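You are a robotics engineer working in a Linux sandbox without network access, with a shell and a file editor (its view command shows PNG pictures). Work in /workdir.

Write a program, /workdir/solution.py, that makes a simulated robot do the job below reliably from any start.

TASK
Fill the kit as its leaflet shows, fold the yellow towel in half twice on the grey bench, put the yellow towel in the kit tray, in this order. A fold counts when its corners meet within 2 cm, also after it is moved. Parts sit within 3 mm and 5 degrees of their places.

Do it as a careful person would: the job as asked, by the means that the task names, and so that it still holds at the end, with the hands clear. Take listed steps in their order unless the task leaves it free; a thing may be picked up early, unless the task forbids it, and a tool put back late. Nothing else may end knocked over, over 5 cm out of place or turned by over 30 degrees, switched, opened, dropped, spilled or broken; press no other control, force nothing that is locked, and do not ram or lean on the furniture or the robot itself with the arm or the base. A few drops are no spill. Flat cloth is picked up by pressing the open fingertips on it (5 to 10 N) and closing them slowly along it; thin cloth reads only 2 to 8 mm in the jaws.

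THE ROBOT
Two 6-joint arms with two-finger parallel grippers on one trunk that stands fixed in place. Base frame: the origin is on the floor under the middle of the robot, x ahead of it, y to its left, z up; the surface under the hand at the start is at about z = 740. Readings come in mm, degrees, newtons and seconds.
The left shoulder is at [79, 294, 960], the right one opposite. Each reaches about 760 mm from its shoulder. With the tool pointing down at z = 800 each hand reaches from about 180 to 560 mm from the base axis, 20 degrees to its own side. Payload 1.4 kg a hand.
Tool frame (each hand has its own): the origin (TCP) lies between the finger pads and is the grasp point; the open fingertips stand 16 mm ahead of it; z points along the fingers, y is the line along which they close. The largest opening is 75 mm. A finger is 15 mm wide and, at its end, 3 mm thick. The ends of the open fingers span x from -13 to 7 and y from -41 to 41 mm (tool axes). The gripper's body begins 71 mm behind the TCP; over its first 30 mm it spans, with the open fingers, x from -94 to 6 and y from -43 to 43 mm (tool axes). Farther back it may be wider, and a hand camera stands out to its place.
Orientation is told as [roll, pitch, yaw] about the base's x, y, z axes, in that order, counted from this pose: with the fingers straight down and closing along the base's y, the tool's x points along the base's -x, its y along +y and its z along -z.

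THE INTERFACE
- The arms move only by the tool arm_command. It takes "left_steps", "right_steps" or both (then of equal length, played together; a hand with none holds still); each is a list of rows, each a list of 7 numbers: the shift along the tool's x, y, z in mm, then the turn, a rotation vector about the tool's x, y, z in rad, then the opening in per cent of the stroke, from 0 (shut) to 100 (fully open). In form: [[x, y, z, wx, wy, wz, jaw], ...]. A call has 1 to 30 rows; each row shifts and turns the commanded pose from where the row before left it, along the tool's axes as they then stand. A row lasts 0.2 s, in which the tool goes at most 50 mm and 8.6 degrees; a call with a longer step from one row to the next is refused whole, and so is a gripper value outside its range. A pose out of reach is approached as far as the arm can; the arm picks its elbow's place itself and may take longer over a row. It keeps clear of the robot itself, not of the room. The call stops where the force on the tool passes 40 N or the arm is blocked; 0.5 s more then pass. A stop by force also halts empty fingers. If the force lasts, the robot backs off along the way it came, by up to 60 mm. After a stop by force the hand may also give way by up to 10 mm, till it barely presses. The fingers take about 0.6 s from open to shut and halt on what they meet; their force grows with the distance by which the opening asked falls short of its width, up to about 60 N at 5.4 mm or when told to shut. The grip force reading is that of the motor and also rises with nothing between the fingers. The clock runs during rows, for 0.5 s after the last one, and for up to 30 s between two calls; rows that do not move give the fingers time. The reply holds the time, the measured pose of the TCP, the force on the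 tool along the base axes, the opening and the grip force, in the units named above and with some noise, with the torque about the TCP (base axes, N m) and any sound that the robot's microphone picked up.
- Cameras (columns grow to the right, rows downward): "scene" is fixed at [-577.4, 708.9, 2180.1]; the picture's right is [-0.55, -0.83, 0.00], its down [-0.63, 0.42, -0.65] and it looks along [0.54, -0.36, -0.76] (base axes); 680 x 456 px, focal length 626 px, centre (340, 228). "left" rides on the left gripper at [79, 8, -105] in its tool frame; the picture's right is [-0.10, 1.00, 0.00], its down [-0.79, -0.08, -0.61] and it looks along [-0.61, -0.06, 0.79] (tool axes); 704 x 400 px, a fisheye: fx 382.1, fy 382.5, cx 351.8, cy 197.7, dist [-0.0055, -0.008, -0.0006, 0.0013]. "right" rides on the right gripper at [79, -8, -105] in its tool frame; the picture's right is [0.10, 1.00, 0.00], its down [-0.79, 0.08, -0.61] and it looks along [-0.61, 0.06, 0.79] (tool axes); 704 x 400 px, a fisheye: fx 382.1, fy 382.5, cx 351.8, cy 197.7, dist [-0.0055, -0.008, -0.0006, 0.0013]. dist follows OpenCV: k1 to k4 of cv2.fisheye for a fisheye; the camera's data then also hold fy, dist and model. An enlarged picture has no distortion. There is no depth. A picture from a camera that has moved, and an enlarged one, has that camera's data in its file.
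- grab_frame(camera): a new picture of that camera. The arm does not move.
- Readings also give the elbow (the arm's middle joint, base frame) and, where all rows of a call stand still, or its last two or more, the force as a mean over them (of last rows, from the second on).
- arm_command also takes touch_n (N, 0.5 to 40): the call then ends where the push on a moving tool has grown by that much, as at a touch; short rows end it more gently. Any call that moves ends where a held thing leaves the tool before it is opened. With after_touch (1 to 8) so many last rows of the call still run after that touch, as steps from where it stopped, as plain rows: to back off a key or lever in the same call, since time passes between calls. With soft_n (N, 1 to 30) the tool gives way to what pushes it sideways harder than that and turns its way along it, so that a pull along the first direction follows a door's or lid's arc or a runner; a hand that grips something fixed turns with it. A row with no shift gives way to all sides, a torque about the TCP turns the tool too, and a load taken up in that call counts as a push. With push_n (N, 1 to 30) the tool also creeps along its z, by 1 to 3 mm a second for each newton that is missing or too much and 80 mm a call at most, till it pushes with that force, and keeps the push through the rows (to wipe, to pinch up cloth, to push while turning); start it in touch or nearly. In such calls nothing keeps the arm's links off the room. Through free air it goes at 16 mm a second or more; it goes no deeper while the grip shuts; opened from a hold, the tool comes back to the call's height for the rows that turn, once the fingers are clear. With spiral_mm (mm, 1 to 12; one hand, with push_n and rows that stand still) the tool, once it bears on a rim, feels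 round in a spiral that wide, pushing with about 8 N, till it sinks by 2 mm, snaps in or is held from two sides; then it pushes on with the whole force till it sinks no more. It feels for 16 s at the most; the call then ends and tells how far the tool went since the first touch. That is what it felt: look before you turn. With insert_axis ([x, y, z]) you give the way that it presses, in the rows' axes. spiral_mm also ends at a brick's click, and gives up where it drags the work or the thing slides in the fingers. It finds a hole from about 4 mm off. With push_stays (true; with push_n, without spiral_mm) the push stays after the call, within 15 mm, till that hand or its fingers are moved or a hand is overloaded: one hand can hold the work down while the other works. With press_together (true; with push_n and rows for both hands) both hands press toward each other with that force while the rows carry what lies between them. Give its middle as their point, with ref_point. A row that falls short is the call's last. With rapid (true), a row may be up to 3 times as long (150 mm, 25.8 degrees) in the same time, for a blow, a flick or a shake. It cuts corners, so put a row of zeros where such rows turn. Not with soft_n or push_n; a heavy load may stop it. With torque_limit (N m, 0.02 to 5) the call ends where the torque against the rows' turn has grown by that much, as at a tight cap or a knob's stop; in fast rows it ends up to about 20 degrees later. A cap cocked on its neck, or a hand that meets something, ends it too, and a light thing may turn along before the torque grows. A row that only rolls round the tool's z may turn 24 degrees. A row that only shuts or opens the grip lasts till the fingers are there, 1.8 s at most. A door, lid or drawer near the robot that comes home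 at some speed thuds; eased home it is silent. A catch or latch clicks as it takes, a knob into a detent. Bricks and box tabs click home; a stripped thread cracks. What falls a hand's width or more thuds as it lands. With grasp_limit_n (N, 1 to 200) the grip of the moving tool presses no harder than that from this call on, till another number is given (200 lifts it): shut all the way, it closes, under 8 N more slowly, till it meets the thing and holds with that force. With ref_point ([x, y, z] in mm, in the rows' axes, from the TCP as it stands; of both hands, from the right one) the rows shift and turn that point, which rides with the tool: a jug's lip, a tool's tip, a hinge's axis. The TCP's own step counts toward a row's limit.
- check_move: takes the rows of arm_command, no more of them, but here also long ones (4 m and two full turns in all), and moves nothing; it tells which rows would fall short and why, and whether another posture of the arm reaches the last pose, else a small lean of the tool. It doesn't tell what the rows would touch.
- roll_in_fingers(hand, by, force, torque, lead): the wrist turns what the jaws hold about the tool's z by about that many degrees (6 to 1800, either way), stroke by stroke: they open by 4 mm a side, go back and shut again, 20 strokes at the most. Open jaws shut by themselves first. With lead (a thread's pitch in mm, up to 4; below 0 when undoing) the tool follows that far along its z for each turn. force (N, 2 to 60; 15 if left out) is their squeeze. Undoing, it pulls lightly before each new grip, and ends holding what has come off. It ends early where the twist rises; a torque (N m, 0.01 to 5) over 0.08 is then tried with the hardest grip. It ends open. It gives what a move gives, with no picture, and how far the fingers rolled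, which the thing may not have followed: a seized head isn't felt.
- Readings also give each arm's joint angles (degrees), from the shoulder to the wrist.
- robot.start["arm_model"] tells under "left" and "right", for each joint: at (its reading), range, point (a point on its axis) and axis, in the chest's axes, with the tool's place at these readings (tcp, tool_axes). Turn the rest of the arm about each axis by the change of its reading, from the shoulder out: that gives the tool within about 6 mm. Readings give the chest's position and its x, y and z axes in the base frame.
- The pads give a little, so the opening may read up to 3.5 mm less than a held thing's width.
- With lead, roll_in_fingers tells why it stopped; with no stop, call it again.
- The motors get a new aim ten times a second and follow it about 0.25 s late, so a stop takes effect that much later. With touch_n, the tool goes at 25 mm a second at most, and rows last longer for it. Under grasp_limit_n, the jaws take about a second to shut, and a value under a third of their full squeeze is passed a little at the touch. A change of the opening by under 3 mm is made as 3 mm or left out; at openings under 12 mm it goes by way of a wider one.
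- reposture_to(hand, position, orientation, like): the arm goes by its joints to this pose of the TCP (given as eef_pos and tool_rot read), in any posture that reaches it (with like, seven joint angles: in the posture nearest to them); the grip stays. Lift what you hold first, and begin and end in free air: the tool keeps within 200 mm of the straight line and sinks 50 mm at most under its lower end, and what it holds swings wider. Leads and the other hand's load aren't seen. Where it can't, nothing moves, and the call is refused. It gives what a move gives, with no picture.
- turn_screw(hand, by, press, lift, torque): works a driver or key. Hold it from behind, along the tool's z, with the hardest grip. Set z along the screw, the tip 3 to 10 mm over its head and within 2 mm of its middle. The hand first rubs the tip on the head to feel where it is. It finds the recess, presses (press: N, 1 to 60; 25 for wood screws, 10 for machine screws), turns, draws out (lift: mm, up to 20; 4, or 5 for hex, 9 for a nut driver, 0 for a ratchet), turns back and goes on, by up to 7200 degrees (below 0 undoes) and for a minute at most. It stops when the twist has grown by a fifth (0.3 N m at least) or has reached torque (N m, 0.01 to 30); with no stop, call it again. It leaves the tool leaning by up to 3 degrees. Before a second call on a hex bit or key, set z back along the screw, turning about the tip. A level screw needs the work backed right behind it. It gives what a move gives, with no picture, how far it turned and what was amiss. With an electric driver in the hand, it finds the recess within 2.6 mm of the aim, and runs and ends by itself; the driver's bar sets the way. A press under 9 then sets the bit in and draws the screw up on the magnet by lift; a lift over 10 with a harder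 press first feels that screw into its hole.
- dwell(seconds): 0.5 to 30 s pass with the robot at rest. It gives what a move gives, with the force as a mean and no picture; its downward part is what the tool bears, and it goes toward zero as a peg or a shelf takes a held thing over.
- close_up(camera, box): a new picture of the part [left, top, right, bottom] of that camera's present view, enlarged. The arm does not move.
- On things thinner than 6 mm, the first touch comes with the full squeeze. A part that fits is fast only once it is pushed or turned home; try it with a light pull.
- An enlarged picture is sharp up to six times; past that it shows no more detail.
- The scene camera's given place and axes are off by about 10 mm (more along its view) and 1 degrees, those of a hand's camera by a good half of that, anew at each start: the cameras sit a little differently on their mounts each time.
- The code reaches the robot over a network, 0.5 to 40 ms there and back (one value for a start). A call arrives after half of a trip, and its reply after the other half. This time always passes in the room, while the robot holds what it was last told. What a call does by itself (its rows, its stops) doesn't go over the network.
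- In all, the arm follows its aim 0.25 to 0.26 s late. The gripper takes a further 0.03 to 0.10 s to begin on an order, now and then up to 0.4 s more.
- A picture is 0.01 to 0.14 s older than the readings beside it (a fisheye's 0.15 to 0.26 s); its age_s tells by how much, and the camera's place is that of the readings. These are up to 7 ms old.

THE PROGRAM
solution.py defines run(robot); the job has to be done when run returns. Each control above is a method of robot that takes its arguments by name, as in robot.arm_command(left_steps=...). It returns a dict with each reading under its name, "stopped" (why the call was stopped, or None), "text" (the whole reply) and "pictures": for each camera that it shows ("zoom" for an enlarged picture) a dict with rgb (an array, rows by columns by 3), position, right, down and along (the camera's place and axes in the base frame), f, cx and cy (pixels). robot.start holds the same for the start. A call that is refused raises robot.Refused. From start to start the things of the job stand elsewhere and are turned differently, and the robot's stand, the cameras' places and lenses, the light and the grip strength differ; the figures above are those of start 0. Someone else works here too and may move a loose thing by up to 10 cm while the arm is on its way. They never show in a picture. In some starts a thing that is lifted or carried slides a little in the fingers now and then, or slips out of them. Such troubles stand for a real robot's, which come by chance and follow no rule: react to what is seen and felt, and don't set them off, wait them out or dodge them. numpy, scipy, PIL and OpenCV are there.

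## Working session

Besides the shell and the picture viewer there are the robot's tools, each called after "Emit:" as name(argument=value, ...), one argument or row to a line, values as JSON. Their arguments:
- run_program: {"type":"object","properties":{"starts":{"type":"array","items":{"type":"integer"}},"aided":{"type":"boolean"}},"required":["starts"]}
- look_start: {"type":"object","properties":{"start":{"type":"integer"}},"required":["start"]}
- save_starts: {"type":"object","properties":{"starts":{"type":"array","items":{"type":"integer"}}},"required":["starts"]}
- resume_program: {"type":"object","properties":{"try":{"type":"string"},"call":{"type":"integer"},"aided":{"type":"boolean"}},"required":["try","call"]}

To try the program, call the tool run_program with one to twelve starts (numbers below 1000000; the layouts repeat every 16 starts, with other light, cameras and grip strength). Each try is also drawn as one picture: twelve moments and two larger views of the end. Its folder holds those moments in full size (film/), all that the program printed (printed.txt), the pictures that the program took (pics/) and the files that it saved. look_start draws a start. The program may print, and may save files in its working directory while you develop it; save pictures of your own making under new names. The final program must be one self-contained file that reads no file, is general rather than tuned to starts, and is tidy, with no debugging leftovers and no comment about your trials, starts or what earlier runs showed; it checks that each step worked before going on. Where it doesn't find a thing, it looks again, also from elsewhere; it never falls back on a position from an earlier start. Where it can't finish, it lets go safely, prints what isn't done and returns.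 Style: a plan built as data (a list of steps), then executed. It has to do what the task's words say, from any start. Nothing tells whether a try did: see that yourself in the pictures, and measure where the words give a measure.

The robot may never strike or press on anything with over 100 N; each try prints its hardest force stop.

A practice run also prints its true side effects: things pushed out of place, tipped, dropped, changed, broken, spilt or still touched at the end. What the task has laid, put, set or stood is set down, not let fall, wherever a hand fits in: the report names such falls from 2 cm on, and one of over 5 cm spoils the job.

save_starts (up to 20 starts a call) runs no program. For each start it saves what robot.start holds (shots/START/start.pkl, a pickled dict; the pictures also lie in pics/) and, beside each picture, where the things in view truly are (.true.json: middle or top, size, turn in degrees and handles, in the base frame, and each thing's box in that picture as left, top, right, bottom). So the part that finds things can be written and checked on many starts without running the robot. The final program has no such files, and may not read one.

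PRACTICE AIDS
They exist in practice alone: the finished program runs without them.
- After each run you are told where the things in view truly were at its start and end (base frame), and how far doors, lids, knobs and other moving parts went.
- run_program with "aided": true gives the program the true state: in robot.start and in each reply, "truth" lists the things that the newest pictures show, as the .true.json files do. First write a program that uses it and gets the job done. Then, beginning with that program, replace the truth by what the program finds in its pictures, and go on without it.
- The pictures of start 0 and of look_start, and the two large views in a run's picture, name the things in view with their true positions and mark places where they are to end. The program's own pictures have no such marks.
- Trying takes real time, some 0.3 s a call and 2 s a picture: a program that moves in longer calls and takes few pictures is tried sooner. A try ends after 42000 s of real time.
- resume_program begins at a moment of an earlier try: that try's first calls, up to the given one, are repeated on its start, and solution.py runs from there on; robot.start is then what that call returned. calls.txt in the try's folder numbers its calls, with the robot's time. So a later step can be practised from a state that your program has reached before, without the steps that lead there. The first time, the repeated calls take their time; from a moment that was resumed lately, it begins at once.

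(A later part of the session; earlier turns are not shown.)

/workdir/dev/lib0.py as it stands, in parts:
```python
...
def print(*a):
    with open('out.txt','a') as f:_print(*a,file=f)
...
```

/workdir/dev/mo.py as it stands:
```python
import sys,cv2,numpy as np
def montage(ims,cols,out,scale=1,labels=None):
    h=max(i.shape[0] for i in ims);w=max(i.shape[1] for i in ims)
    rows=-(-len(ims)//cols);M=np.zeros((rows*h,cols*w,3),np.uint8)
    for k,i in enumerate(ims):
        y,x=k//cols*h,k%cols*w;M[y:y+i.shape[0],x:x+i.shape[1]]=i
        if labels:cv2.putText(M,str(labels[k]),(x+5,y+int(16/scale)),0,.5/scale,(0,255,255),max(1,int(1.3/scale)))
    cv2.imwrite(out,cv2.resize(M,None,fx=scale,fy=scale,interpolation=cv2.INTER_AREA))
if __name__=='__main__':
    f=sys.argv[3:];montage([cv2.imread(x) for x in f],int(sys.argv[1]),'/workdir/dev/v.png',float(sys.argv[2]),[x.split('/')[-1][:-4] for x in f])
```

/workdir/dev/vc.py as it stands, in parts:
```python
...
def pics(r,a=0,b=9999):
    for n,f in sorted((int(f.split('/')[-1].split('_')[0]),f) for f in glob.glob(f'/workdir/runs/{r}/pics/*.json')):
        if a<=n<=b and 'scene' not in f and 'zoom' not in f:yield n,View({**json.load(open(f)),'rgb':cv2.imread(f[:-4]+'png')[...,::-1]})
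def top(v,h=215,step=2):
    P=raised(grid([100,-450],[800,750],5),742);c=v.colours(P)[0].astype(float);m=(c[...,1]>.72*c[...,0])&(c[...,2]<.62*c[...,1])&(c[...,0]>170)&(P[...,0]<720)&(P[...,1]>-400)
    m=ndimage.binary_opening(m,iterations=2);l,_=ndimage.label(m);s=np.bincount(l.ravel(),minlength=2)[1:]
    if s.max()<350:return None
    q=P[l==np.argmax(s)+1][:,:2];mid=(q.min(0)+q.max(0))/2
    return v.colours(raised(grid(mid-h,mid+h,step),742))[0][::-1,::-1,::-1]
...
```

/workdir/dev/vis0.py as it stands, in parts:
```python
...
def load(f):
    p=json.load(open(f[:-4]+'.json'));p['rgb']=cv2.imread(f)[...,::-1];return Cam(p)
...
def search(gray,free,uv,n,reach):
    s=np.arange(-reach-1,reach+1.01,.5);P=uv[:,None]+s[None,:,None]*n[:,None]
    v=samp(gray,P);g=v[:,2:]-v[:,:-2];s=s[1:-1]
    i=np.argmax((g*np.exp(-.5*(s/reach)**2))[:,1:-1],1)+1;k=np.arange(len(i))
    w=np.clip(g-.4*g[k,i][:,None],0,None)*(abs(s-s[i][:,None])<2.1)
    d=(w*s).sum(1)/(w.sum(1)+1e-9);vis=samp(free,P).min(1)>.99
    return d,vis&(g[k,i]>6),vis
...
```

View /workdir/dev/v.png

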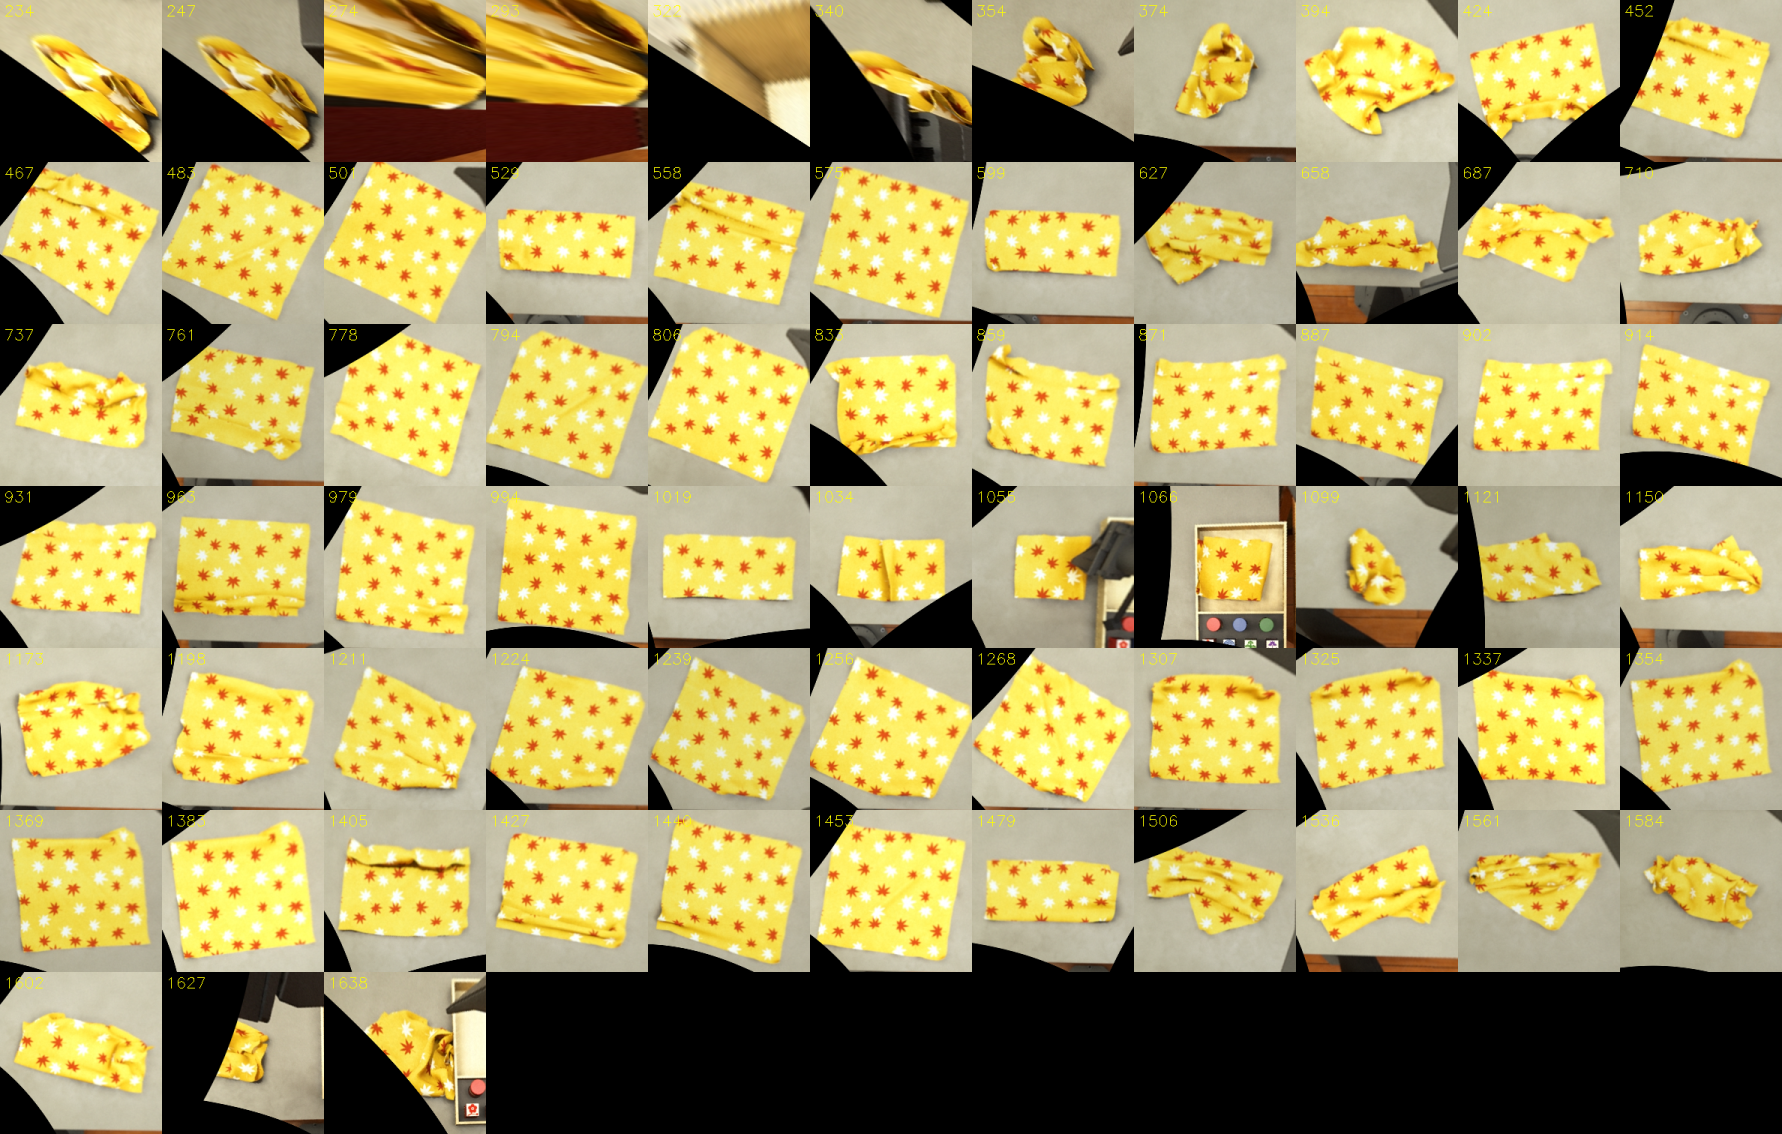

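```bash
cd /workdir/dev && cat > w10.py <<'E'
import glob,re,json,sys,numpy as np
for f in sorted(glob.glob('../runs/*/out.txt')):
    r=f.split('/')[2]
    if not re.match(sys.argv[1],r):continue
    L=open(f).read().split('\n');op=None;o=None
    def C(l):
        m=re.search(r'(\[-?\d+,-?\d+,-?\d+\]) (\[\[.*\]\]) SPREAD',l)
        if m:a=np.array(json.loads(m[1]));return np.r_[[a],a+json.loads(m[2])]
        m=re.search(r'\[\[[-\d,\[\]]*\]\]$',l);return np.array(json.loads(m[0])) if m else None
    for l in L:
        if ': shape' in l and C(l) is not None:
            c=C(l);sh=float(l.split()[2])
            if sh>.9:op=c;
            elif o is not None and len(o)<5:o.append(c[order]);last=l
        if ': F1' in l and op is not None:
            d=op[:,:2]-op[:,:2].mean(0);order=[np.argmax(d@v) for v in([1,1],[-1,1],[-1,-1],[1,-1])];o=[op[order]]
    if o and len(o)==5 and np.ptp(o[4][:,:2],axis=0).max()<60:
        e=o[4];D=np.linalg.norm(e[:,None]-e,axis=-1);print(r.replace('_start',':'),'open',*o[0][:,2],'| f1',*o[1][:,2],'| tray',*e[:,2]-5,'| 3D %.0f xy %.0f'%(D.max(),np.linalg.norm(e[:,None,:2]-e[:,:2],axis=-1).max()),str((e[:3,:2]-e[3,:2]).tolist()).replace(' ',''))
E
python3 w10.py '1(4[5-9]|5|6)'; grep -h "heights\|uncurl " ../runs/165_*/out.txt | sed 's/\[\[[-0-9. ]*\], \[[-0-9. ]*\]\]//' | cut -c1-140
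```

```text
147:0 open 6 1 2 1 | f1 8 1 1 3 | tray 12 8 2 1 | 3D 14 xy 12 [[-4,7],[-6,10],[-3,6]]
147:11 open 1 1 8 1 | f1 2 1 1 1 | tray 7 6 5 1 | 3D 16 xy 15 [[5,1],[5,14],[7,10]]
147:14 open 1 10 9 1 | f1 6 1 1 2 | tray 1 17 8 2 | 3D 52 xy 51 [[-7,29],[-45,14],[6,16]]
149:1 open 1 1 3 1 | f1 2 1 1 3 | tray 2 1 1 1 | 3D 42 xy 42 [[6,2],[9,-11],[-20,20]]
149:10 open 1 1 1 3 | f1 3 2 4 7 | tray 2 1 1 1 | 3D 31 xy 31 [[25,-2],[25,13],[-2,14]]
149:12 open 4 1 9 1 | f1 3 1 1 3 | tray 6 5 3 1 | 3D 12 xy 12 [[4,1],[6,10],[2,4]]
149:13 open 11 1 2 3 | f1 12 2 1 3 | tray 5 4 14 8 | 3D 27 xy 26 [[7,-20],[-15,-8],[5,-24]]
149:14 open 13 3 12 8 | f1 15 1 1 5 | tray 18 7 5 1 | 3D 33 xy 30 [[-22,18],[-7,19],[-15,26]]
149:3 open 1 1 8 1 | f1 2 1 1 2 | tray 7 5 4 1 | 3D 20 xy 19 [[12,15],[8,1],[4,9]]
149:7 open 1 1 7 1 | f1 3 1 1 3 | tray 8 3 2 1 | 3D 30 xy 30 [[-27,6],[-12,1],[1,-4]]
154:1 open 2 1 1 7 | f1 4 1 1 7 | tray 8 3 2 1 | 3D 13 xy 13 [[-2,6],[0,13],[-5,6]]
154:10 open 5 1 2 1 | f1 7 3 1 5 | tray 11 7 3 1 | 3D 12 xy 9 [[0,6],[0,9],[-3,6]]
154:4 open 1 1 1 1 | f1 2 1 1 2 | tray 7 4 1 1 | 3D 24 xy 23 [[-9,15],[-8,22],[-6,20]]
158:1 open 5 1 6 4 | f1 6 1 1 5 | tray 10 4 2 1 | 3D 16 xy 14 [[-12,5],[-11,8],[-8,11]]
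158:10 open 1 1 1 3 | f1 8 8 2 4 | tray 9 8 1 1 | 3D 13 xy 10 [[2,-1],[3,3],[-5,6]]
158:11 open 8 1 1 3 | f1 15 1 1 5 | tray 13 4 2 1 | 3D 14 xy 7 [[-3,6],[-3,6],[1,7]]
158:12 open 4 1 7 8 | f1 7 5 1 5 | tray 10 8 7 1 | 3D 25 xy 24 [[-21,11],[-5,7],[-5,11]]
158:6 open 1 1 1 5 | f1 3 1 1 6 | tray 5 3 1 1 | 3D 15 xy 15 [[-4,10],[-3,11],[-4,14]]
158:7 open 1 1 8 2 | f1 3 1 1 4 | tray 6 4 2 1 | 3D 17 xy 17 [[-6,11],[-5,16],[-7,15]]
159:11 open 1 1 6 1 | f1 3 1 1 3 | tray 6 4 2 1 | 3D 9 xy 8 [[2,5],[-2,8],[-1,8]]
159:12 open 6 1 16 2 | f1 8 1 1 9 | tray 14 8 6 1 | 3D 14 xy 11 [[-4,3],[-2,9],[-7,9]]
159:13 open 4 2 1 1 | f1 6 5 5 7 | tray 10 7 1 1 | 3D 18 xy 18 [[-5,7],[-7,11],[-12,13]]
159:14 open 13 1 12 1 | f1 16 1 1 3 | tray 20 3 4 1 | 3D 25 xy 25 [[-4,-4],[1,10],[-16,-8]]
159:15 open 1 1 14 1 | f1 2 1 1 7 | tray 5 3 2 1 | 3D 10 xy 9 [[-7,6],[-3,9],[-6,7]]
159:4 open 1 1 1 1 | f1 2 1 8 9 | tray 4 1 1 1 | 3D 16 xy 16 [[-7,8],[-5,12],[-10,13]]
159:7 open 1 1 1 17 | f1 3 1 1 15 | tray 5 7 1 1 | 3D 21 xy 21 [[12,12],[2,18],[-3,21]]
160:0 open 1 1 2 4 | f1 2 1 1 5 | tray 5 2 1 1 | 3D 37 xy 37 [[-32,-10],[-5,15],[-9,17]]
165:33 open 9 1 2 1 | f1 10 1 1 7 | tray 12 4 2 1 | 3D 14 xy 14 [[-3,4],[-3,9],[-9,11]]
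165:35 open 1 1 14 3 | f1 1 1 1 8 | tray 5 2 1 1 | 3D 12 xy 12 [[-2,6],[1,9],[-5,11]]
165:36 open 7 5 1 1 | f1 9 1 1 2 | tray 13 6 4 3 | 3D 12 xy 8 [[3,-2],[0,4],[-1,5]]
165:38 open 2 1 1 4 | f1 3 1 2 5 | tray 7 5 2 1 | 3D 13 xy 12 [[2,-5],[5,7],[0,6]]
165:40 open 1 15 3 4 | f1 2 1 1 4 | tray 5 2 1 1 | 3D 15 xy 15 [[-3,9],[-7,12],[-9,12]]
165:41 open 1 1 1 1 | f1 1 8 1 2 | tray 5 18 1 2 | 3D 26 xy 26 [[-3,-13],[-9,9],[-9,12]]
165:42 open 5 1 1 1 | f1 7 1 1 1 | tray 9 7 6 5 | 3D 9 xy 9 [[-7,3],[-4,8],[-2,7]]
165:45 open 1 17 5 1 | f1 2 1 1 7 | tray 7 4 2 1 | 3D 9 xy 8 [[1,6],[-2,7],[0,8]]
165:46 open 10 4 1 7 | f1 12 1 1 7 | tray 15 2 1 1 | 3D 16 xy 14 [[-1,6],[-1,13],[-5,13]]
431: heights [5.5 -1.5 0. 0.8] [1.2 1.1 1.1 1.1] [[138., 243.], [-158., 177.]] [[208,-86,1],[-86,-152,2],[-159,177,1],[140,242,9]]
615: heights [0.5 -2.2 3.4 0.] [1.6 1.6 1.6 1.6] [[-141., 74.], [165., 18.]] [[162,20,3],[-139,73,14],[-82,398,1],[227,346,1]]
526: heights [2. 0. -0.6 13.9] [0.6 0.5 0.5 0.5] [[178., 348.], [-144., 268.]] [[176,351,6],[243,50,1],[-73,-38,1],[-146,269,6]]
526: uncurl 34 ['r', 49, 45, 0] [253. 47.8]
571: heights [0. 0.1 -4. 1.1] [1.7 1.7 1.6 1.7] [[189., 336.], [-133., 264.]] [[189,339,7],[231,44,1],[-64,-42,1],[-136,266,5]]
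494: heights [-0.4 0. 1.4 0.9] [1.7 1.7 1.7 1.7] [[-141., 92.], [167., 73.]] [[168,70,4],[-145,90,1],[-120,422,1],[190,405,2]]
491: heights [-58. 0. 119.2 88.] [1.1 1.1 1.6 1.6] [[-159., -159.], [149., -119.]] [[-164,-162,1],[148,-115,2],[107,215,1],[-201,170,8]]
491: uncurl 34 ['l', -38, 12, 0] [106.4 209.2]
503: uncurl 34 ['r', 52, 9, 0] [-202. 169.]
564: heights [1.2 0. -3.2 6.9] [1.6 1.6 1.6 1.6] [[-154., -108.], [155., -142.]] [[-150,-108,3],[157,-144,4],[193,191,1],[-109,221,15]]
336: heights [0. 1.1 0.6 -2.7] [1. 1. 1. 1.] [[221., 251.], [-81., 314.]] [[153,-78,1],[-152,-10,1],[-80,316,1],[212,251,1]]
594: heights [-3.5 0. 1.7 2.6] [1.1 1.1 1.1 1.2] [[172., 326.], [-134., 258.]] [[235,5,1],[-61,-68,1],[-135,257,1],[174,323,1]]
564: heights [0. 15.8 4.9 -0.4] [0.7 0.7 0.8 0.8] [[-144., 43.], [182., 79.]] [[151,396,4],[179,88,1],[-141,42,1],[-180,356,1]]
564: uncurl 34 ['r', 51, 27, 0] [182.3 79.3]
657: heights [0. 5.4 2.4 -0.7] [1.3 1.3 1.3 1.3] [[-144., 51.], [186., 86.]] [[155,397,5],[187,88,1],[-141,51,1],[-178,368,1]]
643: heights [0. 0.7 -0.8 1.1] [0.9 0.9 1.2 1.2] [[176., 249.], [-135., 268.]] [[-156,-67,5],[156,-88,1],[176,248,1],[-125,259,17]]
631: heights [-2. 3.6 1.3 0.] [1.7 1.7 1.8 1.8] [[-154., -77.], [158., -65.]] [[150,-65,7],[-149,-80,1],[-169,257,4],[145,268,10]]
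```

```bash
cd /workdir && grep -c "FAIL smooth" runs/165_*/out.txt | tr '\n' ' ' | sed 's/runs.165_start//g;s/.out.txt//g'; ls shots; python3 - <<'E'
import json,glob
for s in(2,18):
  for f in glob.glob(f'shots/{s}/pics/*scene*.true.json'):
    T=json.load(open(f));T=T if isinstance(T,list) else T.get('things',T)
    for t in T:print(s,{k:v for k,v in t.items() if k!='box'})
E
```

```text
32:0 33:1 35:1 36:0 37:3 38:0 39:1 40:2 41:0 42:2 45:2 46:2 0
1
10
11
12
13
14
15
2
3
4
5
6
7
8
9
2 {'name': 'red plum stamp', 'centre': [108.0, -607.0, 760.0], 'size': [28.0, 28.0, 40.0], 'yaw': -100.0, 'tilt': 0, 'foot_top_z': [740.0, 780.0]}
2 {'name': 'blue wave stamp', 'centre': [163.0, -573.0, 760.0], 'size': [28.0, 28.0, 40.0], 'yaw': -99.0, 'tilt': 0, 'foot_top_z': [740.0, 780.0]}
2 {'name': 'green pine stamp', 'centre': [55.0, -700.0, 760.0], 'size': [28.0, 28.0, 40.0], 'yaw': -9.0, 'tilt': 0, 'foot_top_z': [740.0, 780.0]}
2 {'name': 'purple iris stamp', 'centre': [230.0, -596.0, 760.0], 'size': [28.0, 28.0, 40.0], 'yaw': 93.0, 'tilt': 0, 'foot_top_z': [740.0, 780.0]}
2 {'name': 'red ink jar', 'centre': [49.0, -541.0, 760.0], 'size': [34.0, 34.0, 40.0], 'yaw': 155.0, 'tilt': 0, 'foot_top_z': [740.0, 780.0]}
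2 {'name': 'blue ink jar', 'centre': [270.0, -676.0, 760.0], 'size': [34.0, 34.0, 40.0], 'yaw': 75.0, 'tilt': 0, 'foot_top_z': [740.0, 780.0]}
2 {'name': 'green ink jar', 'centre': [122.0, -505.0, 760.0], 'size': [34.0, 34.0, 40.0], 'yaw': -170.0, 'tilt': 0, 'foot_top_z': [740.0, 780.0]}
2 {'name': 'yellow towel', 'centre': [475.0, -167.0, 760.0], 'corners': [[407.0, -74.0, 763.0], [404.0, -223.0, 752.0], [560.0, -229.0, 743.0], [522.0, -24.0, 741.0]], 'top_z': 800.0, 'own_corners': [[499.0, -188.0, 742.0], [404.0, -223.0, 752.0], [433.0, -208.0, 785.0], [522.0, -24.0, 741.0]], 'lies_open': 0.28}
2 {'name': 'grey bench', 'top': [470.0, -357.0, 740.0], 'size': [1240.0, 680.0], 'yaw': 45.0}
2 {'name': 'kit tray', 'top': [279.0, -427.0, 745.0], 'size': [216.0, 212.0], 'yaw': 45.0}
2 {'name': 'kit tray', 'centre': [240.0, -389.0, 753.0], 'size': [228.0, 332.0, 26.0], 'yaw': -135.0, 'tilt': 0, 'foot_top_z': [740.0, 766.0]}
```

View /workdir/shots/2/pics/000_scene.png

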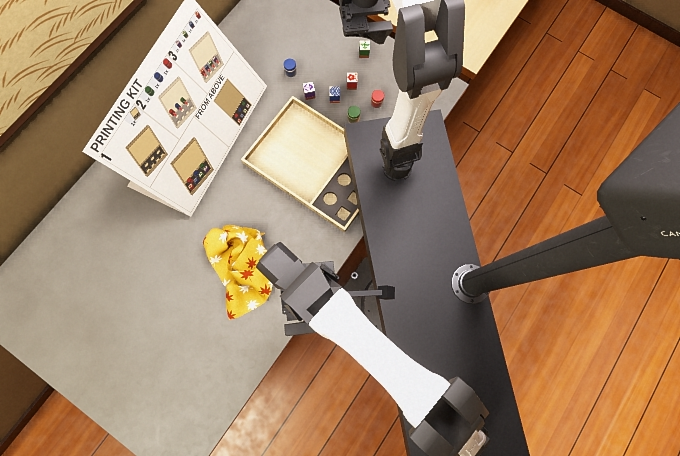

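```bash
cd /workdir/dev && cat > w11.py <<'E'
import glob,re,json,sys,numpy as np
R=[]
for f in sorted(glob.glob('../runs/*/out.txt')):
    r=f.split('/')[2]
    if not re.match(sys.argv[1],r):continue
    on=0
    for l in open(f):
        if ': F1' in l:on=1
        elif ': shape' in l and on:
            on=0;m=re.search(r'\[\[[-\d,\[\]]*\]\]$',l.strip());k=re.search(r'\[(\d+)\. (\d+)\.\] (\d+) (\[[-\d, ]*\])',l)
            if not m or not k:continue
            c=np.array(json.loads(m[0]));c=c[np.argsort(c[:,1])]
            if len(c)==4:R.append((round(max(np.linalg.norm((c[::2]-c[1::2])[:,:2],axis=1))),f'{k[1]}x{k[2]} s{k[3]} b{"/".join(map(str,json.loads(k[4])))}'))
print(' | '.join(f'{a}: {b}' for a,b in sorted(R)))
E
python3 w11.py '1(4[5-9]|5|6)'; python3 - <<'E'
import sys;sys.argv=['']
exec(open('vc.py').read().split("if __name__")[0])
ims=[];lab=[]
for r,ns in((61,(529,599,1479,1066)),(63,(653,843))):
    for n in ns:
        for k,v in pics(f'166_start{r}',n,n):ims.append(top(v,195,.9)[80:360] if n!=1066 else top(v,150,.9)[:280]);lab.append(k)
montage(ims,3,'v.png',1,lab)
E
```

```text
2: 156x333 s3 b15/5/5/3 | 2: 158x336 s19 b23/4/7/1 | 3: 167x318 s8 b11/4/5/2 | 3: 169x315 s3 b3/3/2/3 | 4: 154x335 s5 b1/8/6/1 | 4: 155x338 s3 b37/3/4/3 | 4: 156x335 s5 b2/7/3/1 | 4: 157x333 s3 b4/3/3/2 | 4: 157x336 s5 b3/4/6/2 | 4: 158x336 s4 b4/5/6/5 | 4: 158x338 s3 b1/4/3/3 | 4: 165x317 s5 b1/7/2/2 | 4: 166x315 s5 b0/4/3/2 | 4: 167x316 s12 b16/5/5/3 | 4: 168x316 s5 b7/6/3/4 | 5: 157x334 s3 b3/3/4/2 | 5: 157x336 s4 b21/6/4/3 | 5: 157x337 s2 b3/2/3/3 | 5: 157x337 s3 b13/5/4/2 | 5: 157x338 s5 b4/6/4/3 | 5: 159x337 s3 b0/2/4/4 | 5: 167x316 s3 b2/4/5/3 | 5: 168x312 s3 b2/4/2/2 | 6: 156x336 s3 b3/2/4/1 | 6: 157x333 s5 b6/4/2/2 | 6: 157x335 s19 b24/1/4/4 | 6: 157x335 s4 b4/4/6/2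 | 6: 159x337 s4 b5/4/5/5 | 7: 156x333 s3 b3/4/3/3 | 7: 159x338 s3 b15/1/5/1 | 7: 168x315 s4 b10/5/5/1 | 8: 156x337 s6 b0/9/5/2 | 8: 157x336 s4 b16/6/4/3 | 8: 158x336 s5 b5/4/7/2 | 8: 159x339 s4 b13/5/4/2 | 9: 155x334 s4 b56/4/5/1 | 9: 158x336 s5 b4/5/8/3 | 10: 160x334 s20 b23/3/5/3 | 11: 157x336 s4 b18/5/6/1 | 13: 167x317 s4 b9/4/1/2 | 14: 154x334 s7 b44/6/7/-3 | 15: 155x336 s6 b1/5/5/1 | 15: 156x332 s12 b3/2/4/3 | 19: 152x341 s11 b35/5/9/14 | 20: 168x320 s12 b17/9/4/4 | 21: 153x327 s14 b7/6/4/16 | 21: 157x343 s25 b3/2/19/11 | 22: 157x331 s8 b8/7/5/1 | 22: 157x335 s6 b2/8/6/3 | 23: 156x336 s6 b1/5/9/1 | 23: 158x336 s3 b35/5/3/1 | 23: 165x318 s7 b4/5/5/3 | 29: 150x327 s21 b4/2/4/26 | 29: 154x341 s9 b1/6/12/2 | 30: 153x335 s10 b3/1/9/15 | 30: 156x341 s10 b8/10/4/4 | 31: 151x333 s11 b11/6/12/12 | 35: 156x338 s4 b46/5/5/4 | 38: 173x317 s11 b6/1/4/-1 | 38: 175x321 s9 b27/4/7/1 | 41: 155x332 s5 b30/2/5/-1 | 43: 166x324 s12 b31/12/2/3 | 48: 165x323 s15 b4/8/6/1 | 51: 153x329 s13 b12/2/7/-3 | 57: 152x330 s9 b-9/4/5/9 | 59: 154x331 s12 b9/8/9/1 | 63: 154x328 s21 b26/9/7/1 | 64: 172x333 s28 b-4/5/36/10 | 75: 153x329 s8 b4/1/4/11
```

View /workdir/dev/v.png

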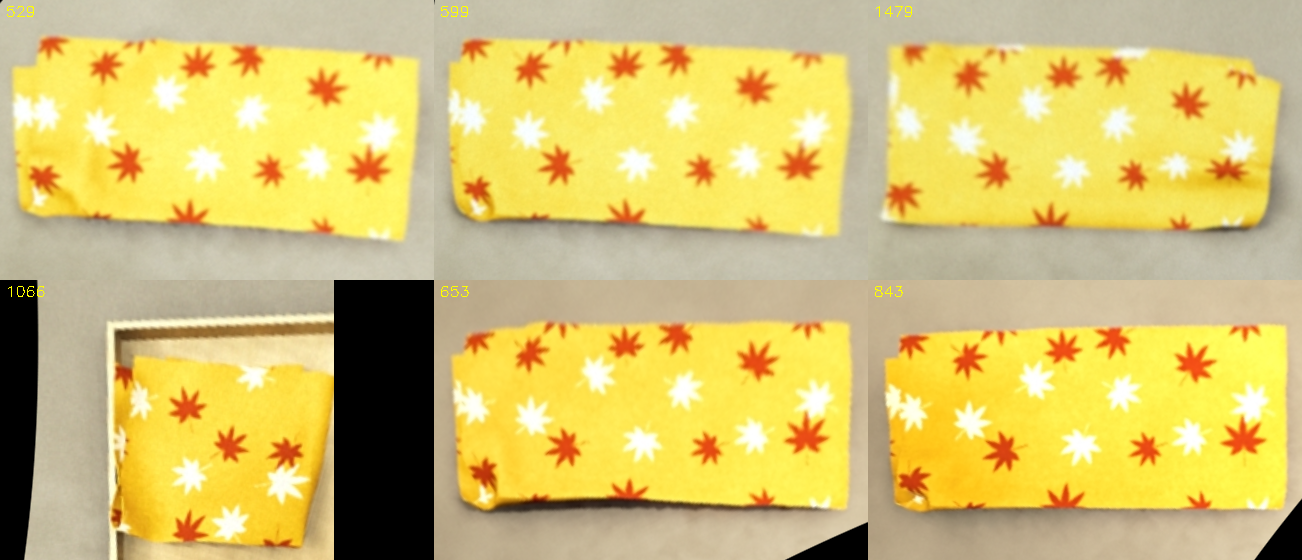

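```bash
cd /workdir && for s in 41 38 40; do grep -B4 -A6 ": F1" runs/165_start$s/out.txt | grep -v "CP next\|^--\|hung\|free\| bar \|heights\|shape" | cut -c1-210; echo; done; cat dev/w9.py
```

```text
344: press [-0.5 2. -2.7] [-0.6 2.6 -0.6]
345: pinch 'l', 3.2 'r', 2.5
345: F1 ['l', 78, 0, 0, 'r', 78, 3, 0] [[4., -131., 3.], [1., 131., 1.]] [[-133,169,1],[138,163,1],[120,-174,1],[-134,-165,2]]
346: lifted ['l', 78, -1, 0, 'r', 78, 4, 0] [[-1., 133., 172.], [0., -131., 175.]] [[3,-166,34],[1,-154,34],[-2,178,53],[20,135,35]]
349: laid 2.5/5.5N z12 2.5/12.1N z9 [[85,-102,7],[85,-89,4],[66,247,3],[64,225,3]]
602: press [-0.8 0.2 -2.3] [-4.4 0.5 -0.6]
603: pinch 'l', 2.5 'r', 2.5
603: F1 ['l', -77, 0, 0, 'r', -77, 0, 0] [[2., -132., 2.], [-0., 136., 0.]] [[-131,166,1],[134,151,1],[101,-177,1],[-132,-166,1]]
604: lifted ['l', -77, 1, 1, 'r', -78, 0, 0] [[2., 133., 172.], [2., -137., 172.]] [[14,-167,35],[5,-154,35],[9,168,58],[1,161,34]]
607: laid 2.5/12.9N z9 2.5/12.7N z11 [[83,-99,1],[85,-88,1],[56,246,7],[82,231,1]]

502: press [1.2 0.2 -0.3] [-1.1 -1.9 -1.7]
503: pinch 'r', 2.5 'l', 2.5
503: F1 ['r', 87, 0, 0, 'l', 87, 0, 0] [[1., 132., 2.], [0., -133., 0.]] [[105,-182,5],[-136,-168,1],[-132,168,1],[138,151,2]]
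504: lifted ['l', 87, -1, -8, 'r', 86, 1, -7] [[1., 134., 169.], [1., -133., 169.]] [[14,-181,59],[-7,-166,30],[-8,165,30],[12,152,31]]
507: laid 2.5/11.9N z7 2.5/11.7N z8 [[16,27,5],[44,40,2],[50,373,1],[50,362,3]]

574: press [2.1 0.6 -1.2] [-2.8 1.1 1.]
575: pinch 'r', 2.6 'l', 2.6
575: F1 ['r', 84, 0, 0, 'l', 84, -3, 0] [[-3., 134., -1.], [2., -135., 1.]] [[-129,-171,3],[136,-167,4],[130,170,1],[-131,162,16]]
576: lifted ['l', 83, -2, 0, 'r', 83, -1, 0] [[-1., 137., 172.], [1., -136., 171.]] [[-6,-166,36],[10,-165,31],[5,168,33],[-24,161,40]]
579: laid 2.6/13.0N z9 2.6/12.4N z8 [[85,-152,1],[94,-152,4],[87,181,2],[83,180,1]]

import sys,os,re,numpy as np
for r in sorted(os.listdir('/workdir/runs')):
    if not re.search(sys.argv[1],r):continue
    L=open(f'/workdir/runs/{r}/out.txt').read().split('\n')
    for i,l in enumerate(L):
        if ' F1 ' in l:
            c=np.array(eval(l.split(' ')[-1]));j=i-1;st=[]
            while j>i-8 and ' press ' not in L[j]:
                m=re.search(r'row (\d+) (.)',L[j]);st+=[m[1]+m[2]] if m else [];j-=1
            h=np.array(eval(next(x for x in L[i:] if ' lifted ' in x).split(' ')[-1]))
            print(r[:3],r[9:],re.search(r"F1 (\[.*?\])",l)[1].replace(' ',''),'x',abs(c[:,0]),'y',abs(c[:,1]),'z',h[:,2],L[i-1].split('pinch')[-1].replace("'",''),st[::-1],L[j].split('press')[1] if len(sys.argv)>2 else '')
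```

```bash
cd /workdir && for d in $(ls runs | awk -F_ '{if($1!=p)print; p=$1}'); do awk -v d=${d%%_*} '/^def fold_once/{f=1} f&&/ pinch\(/{print d,$0;exit}' runs/$d/solution.py 2>/dev/null; done | awk '{k=$0;sub(/^[0-9]+ +/,"",k); if(k!=p)print; p=k}'; python3 dev/w9.py '^1(5[0-9]|60|65)' 2>&1 | cut -c1-150 | awk '{$3="";print}' | tail -42; grep -il "mesh\|vertex" *.md dev/*.md dev/*.txt 2>/dev/null
```

```text
048     pinch(work, tools, 50)
061     pinch(work, tools, opening, side[:3, 0])
070     pinch(work, tools, 56)
080 def pinch(w,t,*a):_p(w,t,*a);snap(w,list(t)[0])
085     pinch(work, tools, 4, frame[:3, 0])
093     pinch(work, tools, 1, seen[:3, 3]);full(work,*tools)
094     pinch(work, tools, 1, seen[:3, 3])
098     pinch(work, {arm: seen @ inverse(hem) @ tool for arm, tool in tools.items()}, layers, seen[:3, 3] if layers == 1 else None)
106     pinch(work,{left:seen@inverse(hem)@tools[left]},frame[:3,3]);log(tips(work,seen),rel(seen))
107     pinch(work, {arm: hem @ inverse(guess) @ tool for arm, tool in tools.items()}, hem[:3, 3])
125     pinch(work, tools)
132     pinch(work, tools, 50)
159     pinch(work, tools, 50, 2)
154 1  x [133 133 141 131] y [167 171 167 167] z [37 36 27 28] r, 2.5 l, 2.5 []
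154 10  x [148 152 144 146] y [162 152 157 159] z [26 29 33 26] l, 2.5 r, 2.5 []
154 11  x [146 155 141 146] y [161 154 156 159] z [37 11 45 33] l, 2.4 r, 2.7 []
154 12  x [135 134 133 117] y [168 172 163 146] z [33 33 27 48] l, 2.4 r, 2.4 []
154 13  x [144 155 135 147] y [160 157 166 146] z [30 14 47 31] r, 2.6 l, 2.3 ['9r']
154 14  x [139 127 134 130] y [165 172 165 167] z [36 37 31 34] l, 2.3 r, 2.3 []
154 4  x [145 139 158 145] y [152 158 156 157] z [30 24 24 30] r, 2.5 l, 2.7 ['9r']
154 6  x [143 132 131 154] y [153 165 170 142] z [45 47 33 9] l, 2.4 r, 2.6 ['9l']
154 7  x [148 106 133 135] y [170 169 162 165] z [33 46 30 28] l, 2.5 r, 2.3 ['10r']
158 1  x [136 130 133 132] y [168 170 164 164] z [31 36 34 34] l, 2.5 r, 2.5 []
158 10  x [139 129 138 133] y [170 168 163 166] z [39 34 25 25] l, 2.5 r, 2.5 []
158 11  x [153 146 151 141] y [158 159 156 156] z [25 29 26 23] l, 2.4 r, 2.4 ['10l']
158 12  x [136 133 128 113] y [166 165 166 165] z [33 28 55 51] r, 2.4 l, 2.6 []
158 14  x [134 134 135 127] y [165 164 167 162] z [33 34 34 37] r, 2.3 l, 2.3 []
158 3  x [129 135 143 140] y [175 178 159 155] z [31 32 28 53] l, 2.4 r, 2.4 ['8l']
158 6  x [134 137 133 137] y [172 172 164 165] z [37 36 29 29] l, 2.4 r, 2.4 []
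158 7  x [135 133 139 131] y [164 170 166 169] z [32 31 27 31] l, 2.3 r, 2.5 []
159 11  x [148 145 148 145] y [158 160 162 156] z [24 28 28 28] r, 2.4 l, 2.4 []
159 12  x [132 130 138 127] y [170 163 169 165] z [35 42 31 34] l, 2.4 r, 2.4 []
159 13  x [134 134 129 138] y [166 168 168 166] z [31 31 32 35] r, 2.3 l, 2.6 []
159 14  x [130 137 136 127] y [168 164 168 159] z [39 35 35 39] l, 2.3 r, 2.3 []
159 15  x [128 137 135 134] y [169 159 170 166] z [31 33 29 36] l, 2.3 r, 2.3 []
159 4  x [134 131 132 134] y [165 171 165 166] z [32 38 33 35] r, 2.4 l, 2.4 []
159 6  x [135 135 135 131] y [165 165 167 168] z [26 27 29 32] r, 2.4 l, 2.4 []
159 7  x [151 145 120 147] y [156 159 167 146] z [23 36 49 24] r, 2.7 l, 2.5 ['10l']
160 0  x [127 138 143 101] y [160 175 161 135] z [29 28 39 55] r, 2.4 l, 2.2 ['3l', '6l']
165 33  x [141 134 132 135] y [168 168 169 168] z [32 32 32 33] l, 2.4 r, 2.4 []
165 35  x [135 132 133 135] y [165 167 167 167] z [32 35 30 31] r, 2.6 l, 2.3 []
165 36  x [145 132 146 149] y [162 136 158 158] z [26 35 22 24] l, 2.5 r, 2.7 ['9l']
165 38  x [105 136 132 138] y [182 168 168 151] z [59 30 30 31] r, 2.5 l, 2.5 []
165 40  x [129 136 130 131] y [171 167 170 162] z [36 31 33 40] r, 2.6 l, 2.6 []
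165 41  x [133 138 120 134] y [169 163 174 165] z [34 34 53 35] l, 3.2 r, 2.5 []
165 41  x [131 134 101 132] y [166 151 177 166] z [35 35 58 34] l, 2.5 r, 2.5 []
165 42  x [146 147 147 148] y [158 155 159 160] z [30 27 24 28] r, 2.5 l, 2.5 ['9r']
165 45  x [134 135 132 129] y [172 171 166 157] z [31 33 29 43] l, 2.3 r, 2.3 []
165 46  x [133 137 132 133] y [167 168 170 167] z [42 38 33 34] r, 2.4 l, 2.4 []
```

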